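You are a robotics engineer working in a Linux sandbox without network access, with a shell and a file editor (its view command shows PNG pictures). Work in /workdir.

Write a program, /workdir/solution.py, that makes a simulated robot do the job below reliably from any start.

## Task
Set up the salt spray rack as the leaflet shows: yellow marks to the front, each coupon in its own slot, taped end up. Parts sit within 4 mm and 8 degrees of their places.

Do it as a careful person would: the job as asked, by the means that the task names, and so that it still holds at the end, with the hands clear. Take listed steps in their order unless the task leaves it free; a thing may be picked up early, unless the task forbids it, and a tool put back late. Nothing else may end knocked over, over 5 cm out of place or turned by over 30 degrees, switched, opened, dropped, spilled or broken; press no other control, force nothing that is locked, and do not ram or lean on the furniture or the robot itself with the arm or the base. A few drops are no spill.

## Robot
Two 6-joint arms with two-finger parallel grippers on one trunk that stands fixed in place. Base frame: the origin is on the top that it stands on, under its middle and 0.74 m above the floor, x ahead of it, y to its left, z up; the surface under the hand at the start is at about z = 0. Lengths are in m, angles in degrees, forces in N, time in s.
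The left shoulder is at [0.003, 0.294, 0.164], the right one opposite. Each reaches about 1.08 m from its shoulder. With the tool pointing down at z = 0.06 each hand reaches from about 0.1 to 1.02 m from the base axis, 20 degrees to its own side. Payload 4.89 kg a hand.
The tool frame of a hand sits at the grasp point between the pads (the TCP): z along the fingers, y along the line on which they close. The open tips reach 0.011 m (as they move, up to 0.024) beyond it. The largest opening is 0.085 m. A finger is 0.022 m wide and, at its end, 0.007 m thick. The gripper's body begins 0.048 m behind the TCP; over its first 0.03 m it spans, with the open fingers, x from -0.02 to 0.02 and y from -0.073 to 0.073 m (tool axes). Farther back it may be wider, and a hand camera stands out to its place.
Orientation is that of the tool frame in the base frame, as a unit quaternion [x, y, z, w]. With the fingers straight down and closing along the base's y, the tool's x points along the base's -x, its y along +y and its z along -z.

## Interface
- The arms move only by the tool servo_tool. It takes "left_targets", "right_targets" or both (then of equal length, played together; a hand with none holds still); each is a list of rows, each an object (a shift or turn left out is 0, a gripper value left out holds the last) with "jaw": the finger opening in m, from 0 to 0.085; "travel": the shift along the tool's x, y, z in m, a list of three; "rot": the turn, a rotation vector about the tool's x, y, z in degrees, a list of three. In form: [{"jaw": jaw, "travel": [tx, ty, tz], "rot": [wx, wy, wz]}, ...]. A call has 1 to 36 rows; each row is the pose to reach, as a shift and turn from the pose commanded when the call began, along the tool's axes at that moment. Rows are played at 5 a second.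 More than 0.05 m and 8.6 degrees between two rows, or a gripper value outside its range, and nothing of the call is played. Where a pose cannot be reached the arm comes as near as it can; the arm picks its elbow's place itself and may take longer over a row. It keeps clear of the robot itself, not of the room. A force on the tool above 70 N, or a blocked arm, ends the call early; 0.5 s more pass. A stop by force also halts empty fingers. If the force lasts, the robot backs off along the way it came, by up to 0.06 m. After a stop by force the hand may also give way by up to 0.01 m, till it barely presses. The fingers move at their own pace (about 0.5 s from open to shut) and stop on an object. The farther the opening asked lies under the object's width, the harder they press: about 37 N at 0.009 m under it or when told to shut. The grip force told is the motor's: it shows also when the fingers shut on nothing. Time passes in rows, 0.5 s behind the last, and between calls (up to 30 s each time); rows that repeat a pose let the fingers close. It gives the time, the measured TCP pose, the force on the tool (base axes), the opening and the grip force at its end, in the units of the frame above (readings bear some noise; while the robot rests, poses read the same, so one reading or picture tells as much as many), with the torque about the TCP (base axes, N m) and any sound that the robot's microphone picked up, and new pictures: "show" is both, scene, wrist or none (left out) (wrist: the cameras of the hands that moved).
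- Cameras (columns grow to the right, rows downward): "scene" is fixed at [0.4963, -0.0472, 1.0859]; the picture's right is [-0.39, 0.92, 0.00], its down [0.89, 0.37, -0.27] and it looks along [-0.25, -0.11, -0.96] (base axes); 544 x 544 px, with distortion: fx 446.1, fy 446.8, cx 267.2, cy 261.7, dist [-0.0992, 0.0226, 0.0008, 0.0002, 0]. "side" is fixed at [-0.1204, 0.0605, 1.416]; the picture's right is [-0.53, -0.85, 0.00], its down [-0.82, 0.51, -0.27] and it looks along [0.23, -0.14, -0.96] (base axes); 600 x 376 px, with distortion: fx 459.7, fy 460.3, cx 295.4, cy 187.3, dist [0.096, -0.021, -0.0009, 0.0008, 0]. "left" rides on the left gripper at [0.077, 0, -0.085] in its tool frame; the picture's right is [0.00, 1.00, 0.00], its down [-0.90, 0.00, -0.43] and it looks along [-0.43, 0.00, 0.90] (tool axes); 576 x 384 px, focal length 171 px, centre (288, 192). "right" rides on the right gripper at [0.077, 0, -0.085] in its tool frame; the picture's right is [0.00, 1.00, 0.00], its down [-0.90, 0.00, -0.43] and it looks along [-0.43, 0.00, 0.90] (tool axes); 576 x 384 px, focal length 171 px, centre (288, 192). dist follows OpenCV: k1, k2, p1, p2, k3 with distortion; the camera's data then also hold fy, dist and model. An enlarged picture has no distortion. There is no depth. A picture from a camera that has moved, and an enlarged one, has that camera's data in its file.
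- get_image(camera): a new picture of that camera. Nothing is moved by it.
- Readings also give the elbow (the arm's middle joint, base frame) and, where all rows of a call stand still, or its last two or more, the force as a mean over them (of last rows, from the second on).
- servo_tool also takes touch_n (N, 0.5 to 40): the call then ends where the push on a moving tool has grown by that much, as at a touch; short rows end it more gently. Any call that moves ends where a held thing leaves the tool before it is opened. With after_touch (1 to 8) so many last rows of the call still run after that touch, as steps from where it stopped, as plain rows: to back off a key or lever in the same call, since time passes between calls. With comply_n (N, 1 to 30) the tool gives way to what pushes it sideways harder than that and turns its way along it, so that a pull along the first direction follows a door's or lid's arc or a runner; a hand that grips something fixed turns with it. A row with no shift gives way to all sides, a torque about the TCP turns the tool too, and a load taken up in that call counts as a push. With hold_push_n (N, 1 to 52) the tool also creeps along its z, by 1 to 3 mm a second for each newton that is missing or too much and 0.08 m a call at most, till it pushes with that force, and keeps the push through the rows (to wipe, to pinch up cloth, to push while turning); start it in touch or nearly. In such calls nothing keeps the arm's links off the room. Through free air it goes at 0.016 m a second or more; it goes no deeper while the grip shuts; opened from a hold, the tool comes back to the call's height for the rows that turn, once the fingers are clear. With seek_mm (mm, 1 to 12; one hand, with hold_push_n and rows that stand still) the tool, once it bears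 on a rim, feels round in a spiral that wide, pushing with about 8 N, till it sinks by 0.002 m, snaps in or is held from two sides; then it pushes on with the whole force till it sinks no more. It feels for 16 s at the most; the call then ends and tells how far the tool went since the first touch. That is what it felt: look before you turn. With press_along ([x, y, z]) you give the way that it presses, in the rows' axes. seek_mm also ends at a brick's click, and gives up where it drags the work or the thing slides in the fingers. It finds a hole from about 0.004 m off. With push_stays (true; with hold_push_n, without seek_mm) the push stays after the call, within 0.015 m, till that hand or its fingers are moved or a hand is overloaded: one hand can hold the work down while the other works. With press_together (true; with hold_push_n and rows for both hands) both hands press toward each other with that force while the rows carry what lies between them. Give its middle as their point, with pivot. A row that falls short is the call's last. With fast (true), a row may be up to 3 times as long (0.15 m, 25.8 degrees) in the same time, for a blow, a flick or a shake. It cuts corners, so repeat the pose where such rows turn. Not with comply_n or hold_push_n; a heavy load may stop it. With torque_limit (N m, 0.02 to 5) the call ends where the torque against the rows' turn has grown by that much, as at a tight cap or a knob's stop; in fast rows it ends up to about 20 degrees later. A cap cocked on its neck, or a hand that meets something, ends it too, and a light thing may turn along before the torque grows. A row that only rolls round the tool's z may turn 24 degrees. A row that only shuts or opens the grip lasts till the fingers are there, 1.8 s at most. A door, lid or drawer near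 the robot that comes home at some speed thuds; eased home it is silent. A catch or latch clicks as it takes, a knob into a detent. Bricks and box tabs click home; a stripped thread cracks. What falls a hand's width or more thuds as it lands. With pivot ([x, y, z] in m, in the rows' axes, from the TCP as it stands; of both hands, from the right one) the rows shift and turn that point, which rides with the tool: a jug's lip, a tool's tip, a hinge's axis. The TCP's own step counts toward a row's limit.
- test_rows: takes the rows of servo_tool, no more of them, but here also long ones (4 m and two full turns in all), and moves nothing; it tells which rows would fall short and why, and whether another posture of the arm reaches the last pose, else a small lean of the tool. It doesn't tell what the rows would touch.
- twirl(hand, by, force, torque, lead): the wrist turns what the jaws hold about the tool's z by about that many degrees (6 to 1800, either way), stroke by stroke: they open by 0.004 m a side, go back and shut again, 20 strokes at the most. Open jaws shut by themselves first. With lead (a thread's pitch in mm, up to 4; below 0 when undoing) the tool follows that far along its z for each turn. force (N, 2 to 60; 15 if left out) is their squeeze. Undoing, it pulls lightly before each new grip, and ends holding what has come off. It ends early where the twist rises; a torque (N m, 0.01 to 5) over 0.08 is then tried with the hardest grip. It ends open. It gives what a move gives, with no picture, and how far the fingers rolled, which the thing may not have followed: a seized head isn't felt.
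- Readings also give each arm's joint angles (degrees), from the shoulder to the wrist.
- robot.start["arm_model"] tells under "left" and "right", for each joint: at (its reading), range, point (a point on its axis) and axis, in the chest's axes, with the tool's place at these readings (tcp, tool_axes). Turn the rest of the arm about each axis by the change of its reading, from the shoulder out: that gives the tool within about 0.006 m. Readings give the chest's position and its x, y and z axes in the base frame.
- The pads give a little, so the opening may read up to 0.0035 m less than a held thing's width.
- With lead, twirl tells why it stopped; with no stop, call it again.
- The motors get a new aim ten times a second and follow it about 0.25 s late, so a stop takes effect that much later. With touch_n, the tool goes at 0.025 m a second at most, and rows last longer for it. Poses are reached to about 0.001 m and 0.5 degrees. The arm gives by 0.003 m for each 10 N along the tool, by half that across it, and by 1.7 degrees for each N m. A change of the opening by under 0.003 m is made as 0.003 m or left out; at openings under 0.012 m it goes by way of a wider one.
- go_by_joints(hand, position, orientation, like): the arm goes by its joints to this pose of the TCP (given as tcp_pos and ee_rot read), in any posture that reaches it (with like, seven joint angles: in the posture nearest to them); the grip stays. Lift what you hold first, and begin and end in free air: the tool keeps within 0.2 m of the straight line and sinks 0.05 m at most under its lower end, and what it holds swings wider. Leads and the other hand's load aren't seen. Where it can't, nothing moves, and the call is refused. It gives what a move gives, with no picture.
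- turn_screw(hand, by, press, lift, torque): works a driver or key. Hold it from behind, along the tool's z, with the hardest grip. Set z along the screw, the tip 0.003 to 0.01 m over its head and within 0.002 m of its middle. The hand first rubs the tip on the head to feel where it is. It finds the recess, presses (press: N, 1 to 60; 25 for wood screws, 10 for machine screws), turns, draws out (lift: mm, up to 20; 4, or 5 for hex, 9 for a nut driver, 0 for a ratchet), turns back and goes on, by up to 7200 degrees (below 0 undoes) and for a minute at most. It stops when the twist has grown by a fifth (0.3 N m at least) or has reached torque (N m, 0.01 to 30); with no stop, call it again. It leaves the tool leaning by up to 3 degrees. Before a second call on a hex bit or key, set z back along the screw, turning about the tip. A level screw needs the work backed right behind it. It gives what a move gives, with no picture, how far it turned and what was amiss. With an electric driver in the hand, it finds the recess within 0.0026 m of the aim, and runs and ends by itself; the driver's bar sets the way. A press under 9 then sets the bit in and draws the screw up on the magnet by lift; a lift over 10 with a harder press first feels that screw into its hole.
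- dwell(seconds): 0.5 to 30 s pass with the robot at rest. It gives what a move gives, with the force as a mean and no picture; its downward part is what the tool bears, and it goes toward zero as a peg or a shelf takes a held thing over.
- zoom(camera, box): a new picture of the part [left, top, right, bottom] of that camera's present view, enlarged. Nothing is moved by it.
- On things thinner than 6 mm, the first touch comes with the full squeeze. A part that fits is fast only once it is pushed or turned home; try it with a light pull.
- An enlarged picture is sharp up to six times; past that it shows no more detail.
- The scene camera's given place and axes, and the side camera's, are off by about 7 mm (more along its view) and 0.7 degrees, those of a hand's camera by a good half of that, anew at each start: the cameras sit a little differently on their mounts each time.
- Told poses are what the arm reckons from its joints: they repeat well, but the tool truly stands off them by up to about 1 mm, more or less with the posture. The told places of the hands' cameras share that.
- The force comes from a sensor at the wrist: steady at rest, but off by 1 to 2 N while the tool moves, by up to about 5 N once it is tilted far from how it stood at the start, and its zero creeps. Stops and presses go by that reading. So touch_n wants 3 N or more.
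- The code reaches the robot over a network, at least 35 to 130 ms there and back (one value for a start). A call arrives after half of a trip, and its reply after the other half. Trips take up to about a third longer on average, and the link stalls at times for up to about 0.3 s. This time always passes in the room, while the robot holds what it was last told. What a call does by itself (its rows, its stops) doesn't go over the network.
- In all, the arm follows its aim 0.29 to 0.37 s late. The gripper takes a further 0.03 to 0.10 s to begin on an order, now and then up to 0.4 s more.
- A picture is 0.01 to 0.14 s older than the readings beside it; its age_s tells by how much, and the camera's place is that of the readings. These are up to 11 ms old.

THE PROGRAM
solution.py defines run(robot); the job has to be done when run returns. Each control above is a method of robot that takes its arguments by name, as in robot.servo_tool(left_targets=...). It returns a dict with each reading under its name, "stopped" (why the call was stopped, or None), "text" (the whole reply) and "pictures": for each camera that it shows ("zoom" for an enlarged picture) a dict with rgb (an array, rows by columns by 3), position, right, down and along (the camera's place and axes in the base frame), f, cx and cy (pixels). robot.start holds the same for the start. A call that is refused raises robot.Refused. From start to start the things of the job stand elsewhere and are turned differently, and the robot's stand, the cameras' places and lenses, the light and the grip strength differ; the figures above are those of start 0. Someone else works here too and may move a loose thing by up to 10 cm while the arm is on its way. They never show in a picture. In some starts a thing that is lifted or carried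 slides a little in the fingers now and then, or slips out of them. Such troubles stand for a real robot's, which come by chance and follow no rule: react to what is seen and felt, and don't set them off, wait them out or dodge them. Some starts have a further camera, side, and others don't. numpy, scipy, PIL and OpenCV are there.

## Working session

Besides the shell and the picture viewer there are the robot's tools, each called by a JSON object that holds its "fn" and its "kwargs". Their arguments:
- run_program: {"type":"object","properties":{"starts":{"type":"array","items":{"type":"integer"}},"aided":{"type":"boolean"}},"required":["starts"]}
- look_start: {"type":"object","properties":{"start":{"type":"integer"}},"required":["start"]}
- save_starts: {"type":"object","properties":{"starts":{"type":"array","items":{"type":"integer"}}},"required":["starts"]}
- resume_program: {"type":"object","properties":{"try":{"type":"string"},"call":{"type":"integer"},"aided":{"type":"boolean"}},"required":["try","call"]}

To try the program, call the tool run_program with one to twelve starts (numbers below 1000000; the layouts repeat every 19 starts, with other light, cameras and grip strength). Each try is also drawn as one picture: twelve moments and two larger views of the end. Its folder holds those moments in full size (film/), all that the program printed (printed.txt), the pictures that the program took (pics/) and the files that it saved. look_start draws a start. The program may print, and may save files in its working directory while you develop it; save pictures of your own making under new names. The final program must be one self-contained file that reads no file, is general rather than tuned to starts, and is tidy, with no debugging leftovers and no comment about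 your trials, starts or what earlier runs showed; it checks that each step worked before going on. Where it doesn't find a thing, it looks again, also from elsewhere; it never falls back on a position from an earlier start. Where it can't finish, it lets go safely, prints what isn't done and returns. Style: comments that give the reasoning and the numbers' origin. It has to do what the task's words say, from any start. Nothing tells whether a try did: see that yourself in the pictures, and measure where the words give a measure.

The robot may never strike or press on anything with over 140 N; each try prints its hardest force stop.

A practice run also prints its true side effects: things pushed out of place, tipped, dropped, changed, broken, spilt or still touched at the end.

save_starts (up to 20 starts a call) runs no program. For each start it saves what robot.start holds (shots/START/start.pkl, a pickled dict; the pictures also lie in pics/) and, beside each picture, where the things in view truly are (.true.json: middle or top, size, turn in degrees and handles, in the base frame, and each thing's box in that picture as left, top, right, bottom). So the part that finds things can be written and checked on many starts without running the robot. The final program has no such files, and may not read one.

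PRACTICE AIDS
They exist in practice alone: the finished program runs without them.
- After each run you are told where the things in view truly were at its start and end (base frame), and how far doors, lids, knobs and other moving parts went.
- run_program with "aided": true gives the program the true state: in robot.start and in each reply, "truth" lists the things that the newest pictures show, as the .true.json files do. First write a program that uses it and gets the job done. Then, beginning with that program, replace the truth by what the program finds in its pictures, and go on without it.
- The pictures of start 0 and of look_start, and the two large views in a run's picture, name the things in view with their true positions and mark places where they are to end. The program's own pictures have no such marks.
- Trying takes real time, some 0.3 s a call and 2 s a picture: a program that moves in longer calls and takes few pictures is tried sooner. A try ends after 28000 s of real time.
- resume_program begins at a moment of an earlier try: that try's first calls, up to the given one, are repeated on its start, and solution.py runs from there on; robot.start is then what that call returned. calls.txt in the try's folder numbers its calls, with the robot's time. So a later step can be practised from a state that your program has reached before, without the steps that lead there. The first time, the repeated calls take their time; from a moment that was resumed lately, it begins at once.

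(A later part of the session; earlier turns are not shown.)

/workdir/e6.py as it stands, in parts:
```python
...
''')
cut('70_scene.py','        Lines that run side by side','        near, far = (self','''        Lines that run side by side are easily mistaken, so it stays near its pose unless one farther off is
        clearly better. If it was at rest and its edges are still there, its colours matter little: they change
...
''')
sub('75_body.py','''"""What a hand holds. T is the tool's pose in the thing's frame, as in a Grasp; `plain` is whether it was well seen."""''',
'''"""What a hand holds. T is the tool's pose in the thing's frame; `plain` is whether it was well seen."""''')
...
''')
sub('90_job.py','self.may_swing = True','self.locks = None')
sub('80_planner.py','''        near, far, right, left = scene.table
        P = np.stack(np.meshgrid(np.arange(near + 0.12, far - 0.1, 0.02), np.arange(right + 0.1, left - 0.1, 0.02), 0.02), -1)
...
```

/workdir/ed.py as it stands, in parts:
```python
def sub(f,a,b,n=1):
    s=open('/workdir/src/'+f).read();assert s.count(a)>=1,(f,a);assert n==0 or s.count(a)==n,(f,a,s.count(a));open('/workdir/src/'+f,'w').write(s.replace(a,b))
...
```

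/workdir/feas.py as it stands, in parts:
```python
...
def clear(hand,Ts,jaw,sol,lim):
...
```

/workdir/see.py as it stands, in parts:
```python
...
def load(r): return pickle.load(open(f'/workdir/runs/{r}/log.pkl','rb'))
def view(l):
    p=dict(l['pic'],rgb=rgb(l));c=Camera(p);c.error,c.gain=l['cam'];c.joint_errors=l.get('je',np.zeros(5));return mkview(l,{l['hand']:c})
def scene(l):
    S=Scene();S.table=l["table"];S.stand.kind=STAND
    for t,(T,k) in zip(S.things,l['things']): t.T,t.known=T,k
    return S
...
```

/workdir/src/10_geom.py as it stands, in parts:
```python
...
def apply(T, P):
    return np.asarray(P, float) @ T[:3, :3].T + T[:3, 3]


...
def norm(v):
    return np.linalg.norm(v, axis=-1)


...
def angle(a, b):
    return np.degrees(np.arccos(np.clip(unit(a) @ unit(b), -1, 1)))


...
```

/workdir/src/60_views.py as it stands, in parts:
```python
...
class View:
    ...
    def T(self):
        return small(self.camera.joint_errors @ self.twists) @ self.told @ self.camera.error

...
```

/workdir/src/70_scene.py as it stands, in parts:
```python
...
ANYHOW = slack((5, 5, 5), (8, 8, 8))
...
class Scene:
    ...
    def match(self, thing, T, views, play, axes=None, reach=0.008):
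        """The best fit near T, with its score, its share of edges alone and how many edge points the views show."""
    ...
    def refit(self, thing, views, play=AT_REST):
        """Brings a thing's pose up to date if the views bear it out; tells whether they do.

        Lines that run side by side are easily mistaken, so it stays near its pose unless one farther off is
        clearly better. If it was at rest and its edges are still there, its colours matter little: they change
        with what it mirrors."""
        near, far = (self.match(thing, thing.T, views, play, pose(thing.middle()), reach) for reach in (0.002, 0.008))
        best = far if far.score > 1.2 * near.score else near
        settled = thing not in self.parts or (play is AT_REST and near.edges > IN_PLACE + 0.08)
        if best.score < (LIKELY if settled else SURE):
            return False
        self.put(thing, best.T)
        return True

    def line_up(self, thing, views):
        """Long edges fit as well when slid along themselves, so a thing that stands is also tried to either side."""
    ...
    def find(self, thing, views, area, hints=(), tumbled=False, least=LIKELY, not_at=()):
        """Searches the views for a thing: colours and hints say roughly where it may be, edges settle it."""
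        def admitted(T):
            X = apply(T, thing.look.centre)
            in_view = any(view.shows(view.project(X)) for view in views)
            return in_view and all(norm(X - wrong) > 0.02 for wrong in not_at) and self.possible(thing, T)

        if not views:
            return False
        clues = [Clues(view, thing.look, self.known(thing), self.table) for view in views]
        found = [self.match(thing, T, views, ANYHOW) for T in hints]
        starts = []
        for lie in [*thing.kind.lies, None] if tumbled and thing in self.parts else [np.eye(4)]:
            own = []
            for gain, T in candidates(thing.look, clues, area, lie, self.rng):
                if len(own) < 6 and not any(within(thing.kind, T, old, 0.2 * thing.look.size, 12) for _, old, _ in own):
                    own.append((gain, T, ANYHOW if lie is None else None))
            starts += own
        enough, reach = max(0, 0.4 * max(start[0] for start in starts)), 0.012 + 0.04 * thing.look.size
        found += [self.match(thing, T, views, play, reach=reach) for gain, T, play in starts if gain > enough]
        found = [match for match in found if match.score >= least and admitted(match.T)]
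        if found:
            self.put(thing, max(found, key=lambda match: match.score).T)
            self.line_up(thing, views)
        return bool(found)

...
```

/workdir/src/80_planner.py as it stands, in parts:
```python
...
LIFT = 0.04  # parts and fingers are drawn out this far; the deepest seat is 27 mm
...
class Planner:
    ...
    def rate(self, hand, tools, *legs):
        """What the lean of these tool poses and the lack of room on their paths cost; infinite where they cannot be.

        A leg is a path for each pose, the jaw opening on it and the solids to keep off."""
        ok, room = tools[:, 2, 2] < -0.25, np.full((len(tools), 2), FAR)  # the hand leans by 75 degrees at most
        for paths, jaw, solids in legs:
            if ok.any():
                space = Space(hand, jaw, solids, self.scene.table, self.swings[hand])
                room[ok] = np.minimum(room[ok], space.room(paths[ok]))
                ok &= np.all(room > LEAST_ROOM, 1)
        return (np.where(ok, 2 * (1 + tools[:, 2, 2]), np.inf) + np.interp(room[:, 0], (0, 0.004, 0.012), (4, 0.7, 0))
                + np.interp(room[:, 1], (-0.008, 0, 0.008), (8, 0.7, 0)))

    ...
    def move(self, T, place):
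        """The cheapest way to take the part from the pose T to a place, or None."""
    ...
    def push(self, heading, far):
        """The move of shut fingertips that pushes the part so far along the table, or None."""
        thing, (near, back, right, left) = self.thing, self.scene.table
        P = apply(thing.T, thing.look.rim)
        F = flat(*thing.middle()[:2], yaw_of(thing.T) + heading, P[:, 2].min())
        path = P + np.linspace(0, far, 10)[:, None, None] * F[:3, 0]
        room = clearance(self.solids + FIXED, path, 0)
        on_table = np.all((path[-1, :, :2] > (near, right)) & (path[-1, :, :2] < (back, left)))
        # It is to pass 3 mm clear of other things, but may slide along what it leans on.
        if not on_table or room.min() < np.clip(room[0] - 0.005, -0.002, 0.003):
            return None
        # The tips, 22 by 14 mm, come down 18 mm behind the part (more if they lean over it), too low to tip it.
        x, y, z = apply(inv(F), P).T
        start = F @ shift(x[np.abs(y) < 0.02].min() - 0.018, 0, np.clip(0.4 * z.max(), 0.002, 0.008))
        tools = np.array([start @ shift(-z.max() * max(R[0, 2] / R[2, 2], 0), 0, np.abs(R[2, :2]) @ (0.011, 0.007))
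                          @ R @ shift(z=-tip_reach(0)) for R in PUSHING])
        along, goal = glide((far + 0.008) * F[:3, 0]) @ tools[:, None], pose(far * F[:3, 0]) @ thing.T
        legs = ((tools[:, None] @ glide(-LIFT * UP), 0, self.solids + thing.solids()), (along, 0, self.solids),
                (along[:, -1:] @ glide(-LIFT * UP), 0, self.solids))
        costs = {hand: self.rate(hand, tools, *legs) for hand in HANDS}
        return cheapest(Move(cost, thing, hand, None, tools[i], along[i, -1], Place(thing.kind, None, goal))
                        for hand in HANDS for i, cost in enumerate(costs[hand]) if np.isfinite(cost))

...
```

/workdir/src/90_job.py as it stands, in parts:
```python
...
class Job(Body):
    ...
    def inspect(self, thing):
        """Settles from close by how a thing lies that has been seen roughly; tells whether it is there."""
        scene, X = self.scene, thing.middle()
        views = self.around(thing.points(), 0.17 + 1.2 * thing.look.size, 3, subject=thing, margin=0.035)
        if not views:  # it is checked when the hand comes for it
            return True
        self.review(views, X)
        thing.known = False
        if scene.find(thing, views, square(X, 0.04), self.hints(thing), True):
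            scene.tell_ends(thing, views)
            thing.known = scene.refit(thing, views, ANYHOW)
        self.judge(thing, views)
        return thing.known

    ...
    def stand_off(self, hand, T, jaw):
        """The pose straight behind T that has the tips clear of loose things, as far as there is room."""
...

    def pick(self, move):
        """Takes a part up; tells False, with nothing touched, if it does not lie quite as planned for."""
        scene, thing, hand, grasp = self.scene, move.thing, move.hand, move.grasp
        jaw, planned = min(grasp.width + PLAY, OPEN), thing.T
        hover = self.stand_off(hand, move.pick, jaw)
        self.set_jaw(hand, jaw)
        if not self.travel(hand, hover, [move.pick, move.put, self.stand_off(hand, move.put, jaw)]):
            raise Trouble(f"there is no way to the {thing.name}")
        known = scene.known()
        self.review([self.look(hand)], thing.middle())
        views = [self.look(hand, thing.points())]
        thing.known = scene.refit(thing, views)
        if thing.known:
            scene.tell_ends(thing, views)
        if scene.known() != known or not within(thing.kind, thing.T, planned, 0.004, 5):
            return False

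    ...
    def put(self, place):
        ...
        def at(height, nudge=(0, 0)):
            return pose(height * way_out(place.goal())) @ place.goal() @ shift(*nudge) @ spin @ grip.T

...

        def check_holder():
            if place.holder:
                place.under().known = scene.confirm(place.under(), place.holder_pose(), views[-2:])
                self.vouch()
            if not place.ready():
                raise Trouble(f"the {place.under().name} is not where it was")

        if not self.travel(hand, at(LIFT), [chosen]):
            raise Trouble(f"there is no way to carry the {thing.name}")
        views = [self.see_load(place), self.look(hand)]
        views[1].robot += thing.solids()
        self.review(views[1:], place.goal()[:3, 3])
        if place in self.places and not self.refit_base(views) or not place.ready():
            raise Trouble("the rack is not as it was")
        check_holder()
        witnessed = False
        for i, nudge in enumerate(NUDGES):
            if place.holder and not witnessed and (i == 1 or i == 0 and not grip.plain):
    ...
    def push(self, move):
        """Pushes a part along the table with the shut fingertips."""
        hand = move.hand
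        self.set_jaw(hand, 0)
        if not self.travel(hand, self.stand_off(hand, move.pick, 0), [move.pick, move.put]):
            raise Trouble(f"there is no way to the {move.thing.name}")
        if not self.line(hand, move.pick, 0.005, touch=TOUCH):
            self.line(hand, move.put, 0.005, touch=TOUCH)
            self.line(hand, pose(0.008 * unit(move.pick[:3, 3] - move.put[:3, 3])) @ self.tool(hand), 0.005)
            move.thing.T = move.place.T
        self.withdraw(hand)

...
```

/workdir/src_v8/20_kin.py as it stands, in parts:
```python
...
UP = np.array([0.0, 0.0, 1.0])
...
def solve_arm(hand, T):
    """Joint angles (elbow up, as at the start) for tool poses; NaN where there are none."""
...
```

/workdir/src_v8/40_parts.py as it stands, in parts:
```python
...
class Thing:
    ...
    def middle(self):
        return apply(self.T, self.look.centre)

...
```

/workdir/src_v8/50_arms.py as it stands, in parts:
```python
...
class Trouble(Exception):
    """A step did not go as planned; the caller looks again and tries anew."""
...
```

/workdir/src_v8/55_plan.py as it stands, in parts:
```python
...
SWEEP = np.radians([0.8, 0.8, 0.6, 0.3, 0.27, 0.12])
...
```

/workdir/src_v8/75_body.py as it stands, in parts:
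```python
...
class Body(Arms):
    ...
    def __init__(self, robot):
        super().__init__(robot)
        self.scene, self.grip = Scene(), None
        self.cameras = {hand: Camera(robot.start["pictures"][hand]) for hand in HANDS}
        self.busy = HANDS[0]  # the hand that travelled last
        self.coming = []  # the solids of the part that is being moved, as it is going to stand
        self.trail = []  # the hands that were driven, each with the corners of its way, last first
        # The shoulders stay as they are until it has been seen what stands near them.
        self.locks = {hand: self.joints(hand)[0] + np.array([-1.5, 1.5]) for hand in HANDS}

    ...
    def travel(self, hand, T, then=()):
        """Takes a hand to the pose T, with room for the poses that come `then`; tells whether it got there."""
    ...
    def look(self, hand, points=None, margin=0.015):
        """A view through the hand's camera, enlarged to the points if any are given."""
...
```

View /workdir/v/a.png

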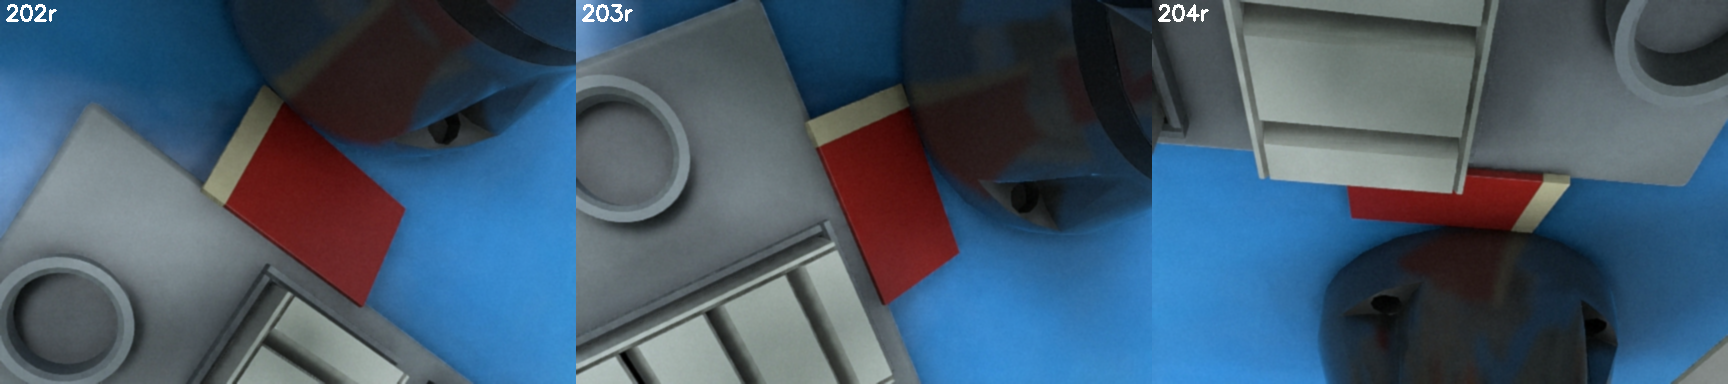

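```bash
cd /workdir && export OMP_NUM_THREADS=1 && cp -r src src_v9 && python3 - <<'E'
from ed import *
sub('75_body.py','''        self.trail = []  # the hands that were driven, each with the corners of its way, last first
''','''        self.trail = []  # the hands that were driven, each with the corners of its way, last first
        self.dead_ends = []  # hands, each with a posture to which there is no way as things stand
''')
sub('80_planner.py','''# the hand leans by 75 degrees at most
''','''# the hand leans by 75 degrees at most
        for arm, q in self.body.dead_ends:
            if arm == hand:
                ok &= norm((solve_arm(hand, tools) - q) * SWEEP) > 0.15
''')
sub('90_job.py','''    def pick(self, move):
''','''    def approach(self, hand, T, then, thing):
        """Takes a hand to the pose T, from which it is to work at the poses that come `then`."""
        if not self.travel(hand, T, then):
            self.dead_ends.append((hand, solve_arm(hand, then[0])[0]))
            raise Trouble(f"the {hand} hand has no way to move the {thing.name}")

    def pick(self, move):
''')
sub('90_job.py','''        if not self.travel(hand, hover, [move.pick, move.put, self.stand_off(hand, move.put, jaw)]):
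            raise Trouble(f"there is no way to the {thing.name}")
''','''        self.approach(hand, hover, [move.pick, move.put, self.stand_off(hand, move.put, jaw)], thing)
''')
sub('90_job.py','''        if not self.travel(hand, at(LIFT), [chosen]):
            raise Trouble(f"there is no way to carry the {thing.name}")
''','''        self.approach(hand, at(LIFT), [chosen], thing)
''')
sub('90_job.py','''        if not self.travel(hand, self.stand_off(hand, move.pick, 0), [move.pick, move.put]):
            raise Trouble(f"there is no way to the {move.thing.name}")
''','''        self.approach(hand, self.stand_off(hand, move.pick, 0), [move.pick, move.put], move.thing)
''')
sub('90_job.py','''            return False
        return True

    def put_aside''','''            return False
        self.dead_ends.clear()
        return True

    def put_aside''')
sub('90_job.py','''            thing.known = False
        raise Trouble(f"there is no {places''','''            thing.known = False
        self.dead_ends.clear()
        raise Trouble(f"there is no {places''')
sub('70_scene.py','''        found = [self.match(thing, T, views, ANYHOW) for T in hints]
''','''        found = [self.match(thing, T, views, ANYHOW) for T in hints if inside(apply(T, thing.look.centre), area)]
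''')
E
grep -n "def grid" -A6 src/*.py; grep -n "inside" src/*.py; cat ds.py | head -40
```

```text
src/10_geom.py:98:def grid(area, step, z):
src/10_geom.py-99-    """Points at the height z all over an area, given by its near, far, right and left edge."""
src/10_geom.py-100-    near, far, right, left = area
src/10_geom.py-101-    return np.stack(np.meshgrid(np.arange(near, far, step), np.arange(right, left, step), z), -1).reshape(-1, 3)
src/10_geom.py-102-
src/10_geom.py-103-
src/10_geom.py-104-DOWN = turn("y", 180)  # the tool's fingers straight down
src/60_views.py:87:        """The pixels (every second one) inside the outline of the points X, or next to it."""
src/60_views.py:149:        inside, outside = (view.likeness(paint[:, None], line[:, 2:-2] + k * out[:, None]) for k in (-2.2, 2.2))
src/60_views.py:150:        merit = (b >= a) * (b > c) * b * b / (b * b + 4 ** 2) * (0.3 + 0.7 * inside)
src/65_search.py:40:                inside = view.cover(apply(thing.T, np.vstack([block.low, block.top])))
src/65_search.py:42:                new[inside] *= 1 - LIKENESS[lit(PAINT_NAMES.index(block.paint), abs(thing.T[2, 1])), code[inside]] ** 10
src/70_scene.py:168:            inside = np.min([s.distance(P) for s in other_thing.solids()], 0) < 0.001
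src/70_scene.py:169:            if inside.mean() > (0.55 if thing in self.parts and other_thing.kind is not thing.kind else 0.2):
src/70_scene.py:183:        found = [self.match(thing, T, views, ANYHOW) for T in hints if inside(apply(T, thing.look.centre), area)]
# how often a dropped part cannot be taken: ds.py n kind... | ds.py list n:kind ...
from drop import *
D=pickle.load(open('drops.pkl','rb'))
def world2(n,name):
    j,t,p,rng=setup(n,name);j.scene.put(t,D[n,name]);return j,t,[p]
def one(a):
    j,t,own=world2(*a);P=Planner(j,t,j.failed);t0=time.time()
    if t.middle()[2]>.2 or t.middle()[0]<j.scene.table[0]: return 'skip',a[0]
    m=P.direct(own) or P.detour(own)
    r='ok' if m else 'NONE'
    if not m and hasattr(P,'extract') and P.extract(own): r='EXTRACT'
    if r=='NONE' and P.shove(): r='SHOVE'
    if m and m.cost>14: r='dear'
    X=apply(t.T,cloud(t.kind))
    near=[o.name for o in j.scene.known(t) if min(x.distance(X).min() for x in o.solids())<.001]+[n for n,S in(('mast',MAST),('foot',FEET['left']+FEET['right'])) if min(x.distance(X).min() for x in S)<.001]
    return r,a[0],near,'ease',round(P.ease(t.T),1),(t.middle()*1e3).round().astype(int).tolist(),t.T[2,:3].round(2).tolist(),round(time.time()-t0)
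if __name__=='__main__':
    from multiprocessing import Pool
    if sys.argv[1]=='list': jobs=[('list',[(int(a.split(':')[0]),a.split(':')[1]) for a in sys.argv[2:]])]
    else: jobs=[(name,[(n,name) for n in range(int(sys.argv[1]))]) for name in sys.argv[2:]]
    for name,A in jobs:
        with Pool(2) as p: R=p.map(one,A,1)
        print(name,Counter(r[0] for r in R));[print('  ',*r) for r in R if name=='list' or r[0] not in('ok','dear','skip')];sys.stdout.flush()
```

```bash
cd /workdir && export OMP_NUM_THREADS=1 && python3 - <<'E'
from ed import *
sub('10_geom.py','''

DOWN = turn''','''

def over(area, X):
    """Whether the points X all lie over such an area."""
    return np.all((X[..., :2] > area[::2]) & (X[..., :2] < area[1::2]))


DOWN = turn''')
sub('70_scene.py','if inside(apply(T, thing.look.centre), area)]','if over(area, apply(T, thing.look.centre))]')
sub('80_planner.py','''        thing, (near, back, right, left) = self.thing, self.scene.table
''','''        thing = self.thing
''')
sub('80_planner.py','''        on_table = np.all((path[-1, :, :2] > (near, right)) & (path[-1, :, :2] < (back, left)))
''','')
sub('80_planner.py','if not on_table or room','if not over(self.scene.table, path[-1]) or room')
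E
grep -n "\bover\b *[=(,]" src/*.py; ./mk.sh devtail.py; cat > t29.py <<'E'
from see import *
import sys,time
L=load('031_start7040')
for ids,X,reach in (([88,89,90],(.298,.066),.22),([91,92,93],(.328,.077),.04),([94,95,96],(.325,.068),.04),([113,114,115],(.296,.087),.04),([256,257,258],(.324,.076),.04),([259,260,261],(.324,.08),.04)):
    V=[view(L[i]) for i in ids];S=scene(L[ids[0]]);t=[t for t in S.things if t.name=='nickel'][0];t.known=False
    out=[]
    for seed in range(4):
        S.rng=np.random.default_rng(seed);t.known=False
        r=S.find(t,V,(X[0]-reach,X[0]+reach,X[1]-reach,X[1]+reach),[],True)
        out.append((r and (t.middle()*1e3).round().astype(int).tolist(),r and round(angle(t.T[:3,2],UP)),r and round(S.match(t,t.T,V,ANYHOW).score,2)))
    print(ids,out)
E
python3 t29.py
```

```text
src/10_geom.py:104:def over(area, X):
src/70_scene.py:183:        found = [self.match(thing, T, views, ANYHOW) for T in hints if over(area, apply(T, thing.look.centre))]
src/80_planner.py:207:        if not over(self.scene.table, path[-1]) or room.min() < np.clip(room[0] - 0.005, -0.002, 0.003):
2584 solution.py
[88, 89, 90] [(False, False, False), ([77, -48, 89], 51, np.float64(0.14)), ([329, 102, 28], 117, np.float64(0.15)), (False, False, False)]
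[91, 92, 93] [([314, 69, 46], 68, np.float64(0.18)), ([314, 74, 43], 91, np.float64(0.21)), ([313, 97, 47], 88, np.float64(0.16)), ([307, 83, 35], 51, np.float64(0.2))]
[94, 95, 96] [([317, 78, 55], 2, np.float64(0.29)), ([309, 83, 54], 14, np.float64(0.38)), ([311, 82, 54], 12, np.float64(0.31)), ([309, 77, 54], 13, np.float64(0.37))]
[113, 114, 115] [([319, 74, 60], 7, np.float64(0.24)), ([317, 86, 61], 25, np.float64(0.3)), ([324, 91, 58], 138, np.float64(0.16)), ([325, 82, 60], 10, np.float64(0.29))]
[256, 257, 258] [([292, 74, 64], 136, np.float64(0.39)), ([320, 68, 62], 22, np.float64(0.25)), ([324, 71, 38], 0, np.float64(0.17)), ([323, 57, 47], 21, np.float64(0.19))]
[259, 260, 261] [([312, 76, 59], 22, np.float64(0.25)), ([326, 76, 58], 20, np.float64(0.24)), ([311, 79, 38], 0, np.float64(0.18)), ([327, 88, 60], 21, np.float64(0.24))]
```

```bash
cd /workdir && export OMP_NUM_THREADS=1 && cat fake.py | tail -60
```

```text
    D=pose((*N(0,.0012,2),0));W=[(n,D@T@flat(*N(0,.0004,2),N(0,.3))) for n,T in W]
    if U()<.5:
        for _ in range(200):
            k=rng.choice([k for k,(n,T) in enumerate(W) if n in('comb','collector','funnel')]);n,T=W[k];a=U(0,6.28);r=U(.05,.1)
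            T=shift(r*np.cos(a),r*np.sin(a))@T@turn('z',U(-30,30));P=apply(T,K[n].look.spot)
            S=[x.moved(B) for m,(o,B) in enumerate(W) if m!=k for x in K[o].solids]+FIXED
            if min(x.distance(P).min() for x in S)>.008 and P[:,0].max()<tab[1]-.03 and P[:,0].min()>tab[0]+.02 and P[:,1].min()>tab[2]+.03: W[k]=(n,T);break
    S=[x.moved(B) for o,B in W for x in K[o].solids]
    for _ in range(500):
        X={h:np.array(f.start[h+'_tcp_pos']) for h in HANDS}
        if i%19 in(1,4,8,13,14,17,18): X['left']=np.array([.17+U(-.02,.02),.65+U(-.03,.03),0]) if U()<.5 else np.array([.48+U(-.1,.1),.5+U(-.1,.1),0])
        else: X['left']+=U(-.09,.09,3)
        X['right']+=U(-.06,.06,3);Q={}
        for h in HANDS: X[h][2]=U(.24,.35);Q[h]=solve_arm(h,pose(X[h])@DOWN)[0]
        if np.isnan([*Q.values()]).any(): continue
        ok=True
        for h in HANDS:
            L,r=link_spheres(skeleton(h,Q[h])[1])
            ok&=clearance(S,L[:,SHOULDER],(r+BULGE)[SHOULDER])[0]>0 and Space(h,OPEN,S,tab,neighbour=Q[other(h)]).gaps(Q[h])[0,:3].min()>.005
        if ok:
            for h in HANDS: f.st.update({h+'_tcp_pos':X[h],h+'_ee_rot':np.array([0,1.,0,0]),h+'_joint angles':np.insert(Q[h],2,0)})
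            f.start=dict(f.start,**f.st);break
    init=Scene.__init__
    def init2(s): init(s);s.rng=np.random.default_rng(seed)
    Scene.__init__=init2
    return W
def SCRAMBLE(G,seed):
    # after the survey, lays one part down somewhere at random near its way to the rack
    Job=G['Job'];adv=Job.advance;rng=np.random.default_rng(seed);which=rng.integers(12);st={'n':0}
    def advance(s,places):
        if sum(p.filled() for p in s.places)==which and not st['n']:
            st['n']=1;t=[t for t in s.scene.known(*[p.part for p in s.places]) if t.kind is places[0].kind][0];a,b=t.middle(),places[0].goal()[:3,3]
            rests=t.kind.rests+([pose((0,0,.026))@turn('x',180)] if t.kind is COMB else [])
            for _ in range(500):
                X=a+rng.uniform()*(b-a)+rng.normal(0,.04,3);R=rests[rng.integers(len(rests))];T=flat(*X[:2],rng.uniform(0,360))@R
                P=apply(T,t.look.spot)
                if min(x.distance(P).min() for x in s.scene.obstacles(t)+FIXED)>.001 and P[:,0].max()<s.scene.table[1] and P[:,0].min()>s.scene.table[0]: s.scene.put(t,T);G['_say']('SCRAMBLED',t.name,T.round(2).tolist());break
        return adv(s,places)
    Job.advance=advance
def DROPPED(G,i,seed):
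    # seed -1..-4: the drop of drop.py for this layout; -9: a logged one
    Job=G['Job'];adv=Job.advance;st={'n':0}
    def advance(s,places):
        if seed==-9:
            run,idx,name=os.environ['CASE'].split(',');l=pickle.load(open(f'runs/{run}/log.pkl','rb'))[int(idx)]
            k=[k for k,p in enumerate(s.places) if p.kind.name==name][0];T=[T for t,(T,_) in zip(s.scene.things,l['things']) if t.name==name][0]
        else:
            name=['coupon','funnel','collector','comb'][-seed-1];n=i-100;T=pickle.load(open('drops.pkl','rb'))[n,name]
            k=np.random.default_rng(n).choice([k for k,p in enumerate(s.places) if p.kind.name==name or name=='coupon' and p.kind in G['COUPONS']])
        p=s.places[k]
        if p in places and not st['n']:
            first=[q for q in s.places[:k] if not q.filled()]+[q for q in places if seed==-9 and q is not p]
            if first: return adv(s,first)
            st['n']=1;t=[t for t in s.loose() if t.kind is p.kind][0];s.scene.put(t,T);G['_say']('DROPPED',t.name,T.round(2).tolist())
        return adv(s,places)
    Job.advance=advance
if __name__=='__main__':
    from multiprocessing import Pool
    args=[tuple(map(int,(a+':0').split(':')[:2])) for a in sys.argv[1:]];SRC=open('solution.py').read()
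    with Pool(2,maxtasksperchild=1) as p: p.map(go,args,1)
```

```bash
cd /workdir && export OMP_NUM_THREADS=1 && sed -i "s/if t.name==name\]\[0\]$/if t.name==name][-1]/" fake.py && grep -n "t.name==name" fake.py | cut -c1-220; time CASE=031_start7047,-1,funnel python3 fake.py 17:-9 2>&1 | tail -20; grep -A40 DROPPED v/fake17_-9.txt | grep -v "refit\|held\|judge\|insert" | cut -c1-150
```

```text
135:            k=[k for k,p in enumerate(s.places) if p.kind.name==name][0];T=[T for t,(T,_) in zip(s.scene.things,l['things']) if t.name==name][-1]
17 -9 136s 655 comb:r2.2 comb:l6.1 purp:l2.0 blac:l10.4D nick:l15.0D red:r3.4 nick:r6.5 blac:r7.1F gree:r0.5 bras:r6.5F coll:r0.5 coll:r1.1 funn:r0.3 funn:l8.3 funn:l8.9 funn:l10.4 funn:r10.4 funn:r11.0 funn:l13.0 funn:r13.2 funn:r17.5 funn:l18.8 funn:l24.2 funn:l29.7 funn:l37.6 funn:l45.1 funn:l52.4 funn:l63.0 funn:l74.8 funn:l87.3 {'Trouble: the left hand has no way to move the funnel.': 13, 'Trouble: the right hand has no way to move the funnel.': 4, 'Trouble: there is no funnel that can be taken.': 1, 'Not in place: funnel.': 1} ['False', 'False']
 516.3  DROPPED funnel [[0.82, 0.2, -0.53, 0.05], [-0.57, 0.29, -0.77, -0.02], [0.0, 0.93, 0.35, 0.0], [0.0, 0.0, 0.0, 1.0]]
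 516.3  pick funnel left cost 8.3 g50 w6 lean 55/15  call 239
 517.2   TROUBLE the left hand has no way to move the funnel
 517.2  recover call 240
 521.6  pick funnel left cost 8.9 g47 w6 lean 56/15  call 243
 522.5   TROUBLE the left hand has no way to move the funnel
 522.5  recover call 244
 524.0  pick funnel left cost 10.4 g48 w6 lean 39/30  call 246
 524.9   TROUBLE the left hand has no way to move the funnel
 524.9  recover call 247
 526.4  pick funnel right cost 10.4 g44 w6 lean 41/30  call 249
 527.3   drive -> NO ROUTE right [  60.   15.   40.   55.   90. -165.] [ 109.1    3.2  154.1  177.2  126.2 -143.3] 
 534.8   drive -> NO ROUTE right [  -0.  -20.   70.   50.   90. -165.] [ 109.1    3.2  154.1  177.2  126.2 -143.3] 
 534.8   TROUBLE the right hand has no way to move the funnel
 534.8  recover call 253
 536.3  pick funnel right cost 11.0 g53 w6 lean 41/30  call 255
 537.2   drive -> NO ROUTE right [  -0.   -15.9   59.8   43.9   90.  -165. ] [109.1   3.2 154.1 177.2 126.2  36.7] 
 542.1   drive -> NO ROUTE right [  -0.  -20.   70.   50.   90. -165.] [109.1   3.2 154.1 177.2 126.2  36.7] 
 542.1   TROUBLE the right hand has no way to move the funnel
 542.1  recover call 259
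 543.6  detour -> funnel 18.9 [2s]
 543.6  pick funnel left cost 13.0 g49 w6 lean 39/30  call 261
 544.5   TROUBLE the left hand has no way to move the funnel
 544.5  recover call 262
 546.0  detour -> funnel 19.9 [3s]
 546.0  pick funnel right cost 13.2 g45 w6 lean 55/15  call 264
 548.4   drive -> NO ROUTE right [  -0.   -15.9   59.8   43.9   90.  -165. ] [ 118.5   23.7  158.6  210.6  139.1 -142.6] 
 553.3   drive -> NO ROUTE right [  -0.  -20.   70.   50.   90. -165.] [ 118.5   23.7  158.6  210.6  139.1 -142.6] 
 553.3   TROUBLE the right hand has no way to move the funnel
 553.3  recover call 269
 554.8  detour -> funnel 26.6 [3s]
 554.8  pick funnel right cost 17.5 g52 w6 lean 55/15  call 271
 557.6   drive -> NO ROUTE right [  -0.   -15.9   59.8   43.9   90.  -165. ] [118.5  23.7 158.6 210.6 139.1  37.4] 
 563.3   drive -> NO ROUTE right [  -0.  -20.   70.   50.   90. -165.] [118.5  23.7 158.6 210.6 139.1  37.4] 
 563.3   TROUBLE the right hand has no way to move the funnel
 563.3  recover call 276
 564.8  detour -> funnel 31.3 [4s]
 564.8  pick funnel left cost 18.8 g47 w6 lean 54/15  call 278
 565.7   TROUBLE the left hand has no way to move the funnel
 565.7  recover call 279
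 566.8  detour -> funnel 36.5 [4s]
real	2m16.985s
user	2m11.689s
sys	0m0.294s
```

```bash
cd /workdir && export OMP_NUM_THREADS=1 && python3 - <<'E'
from ed import *
sub('80_planner.py','''            if arm == hand:
                ok &= norm((solve_arm(hand, tools) - q) * SWEEP) > 0.15
''','''            if arm == hand:  # a mere roll of the hand does not help
                ok &= norm(((solve_arm(hand, tools) - q) * SWEEP)[:, :5]) > 0.2
''')
E
./mk.sh devtail.py; time CASE=031_start7047,-1,funnel python3 fake.py 17:-9 2>&1 | tail -20; grep -A70 DROPPED v/fake17_-9.txt | grep -v "refit\|held\|judge\|insert\|NO ROUTE\|recover" | cut -c1-150
```

```text
2584 solution.py
17 -9 106s 709 comb:r2.2 comb:l6.1 purp:l2.0 blac:l10.4D nick:l15.0D red:r3.4 nick:r6.5 blac:r7.1F gree:r0.5 bras:r6.5F coll:r0.5 coll:r1.1 funn:r0.3 funn:l8.3 funn:l9.0 funn:r10.4 funn:r11.7 funn:l6.9 funn:l10.8 funn:l15.3 funn:l28.1D funn:r3.8 {'Trouble: the left hand has no way to move the funnel.': 5, 'Trouble: the right hand has no way to move the funnel.': 2, 'Trouble: there is no funnel that can be taken.': 1} ['False', 'False']
 516.3  DROPPED funnel [[0.82, 0.2, -0.53, 0.05], [-0.57, 0.29, -0.77, -0.02], [0.0, 0.93, 0.35, 0.0], [0.0, 0.0, 0.0, 1.0]]
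 516.3  pick funnel left cost 8.3 g50 w6 lean 55/15  call 239
 517.2   TROUBLE the left hand has no way to move the funnel
 521.6  pick funnel left cost 9.0 g49 w6 lean 41/30  call 243
 522.5   TROUBLE the left hand has no way to move the funnel
 524.0  pick funnel right cost 10.4 g44 w6 lean 41/30  call 246
 532.4   TROUBLE the right hand has no way to move the funnel
 533.9  pick funnel right cost 11.7 g45 w6 lean 55/15  call 252
 541.2   TROUBLE the right hand has no way to move the funnel
 542.7  detour -> funnel None 
 542.7  inspect funnel
 558.9  inspect -> True [31, -52, 17] tilt 69 yaw -34 
 558.9  shove -> SHOVE funnel left cost 10.7 by [-38.5 -56.1   0. ] lean 50 [3s]
 579.5  TROUBLE there is no funnel that can be taken
 581.0  search funnel call 275
 593.3   inspect funnel
 607.4   inspect -> True [-3, -102, 17] tilt 69 yaw -34 
 607.4  search -> True [-3, -102, 17] tilt 69 yaw -34 
 607.4  pick funnel left cost 6.9 g8 w56 lean 39/30  call 285
 608.3   TROUBLE the left hand has no way to move the funnel
 609.8  pick funnel left cost 10.8 g9 w56 lean 54/15  call 288
 610.7   TROUBLE the left hand has no way to move the funnel
 612.2  detour -> funnel 20.6 [2s]
 612.2  pick funnel left cost 15.3 g7 w56 lean 24/45  call 291
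 613.1   TROUBLE the left hand has no way to move the funnel
 614.6  detour -> funnel 28.1 
 614.6  pick funnel left cost 28.1 g16 w56 lean 25/22 DETOUR call 294
 632.0  put funnel ASIDE call 300
 648.7   inspect funnel
 660.7   inspect -> True [170, -185, 18] tilt 68 yaw 180 
 660.7  pick funnel right cost 3.8 g9 w56 lean 53/15  call 313
 678.9  put funnel  call 319
 693.4  put -> filled 
 693.4  check 
 706.1  check -> True lost [] 
 708.6  END calls 334 pics 171 cpu 99 real 106
real	1m48.066s
user	1m39.308s
sys	0m0.436s
```

```bash
cd /workdir && export OMP_NUM_THREADS=1 && (nohup python3 fake.py $(seq 0 18) > o1.txt 2>&1 &) ; sleep 2
```

```text
(no output)
```

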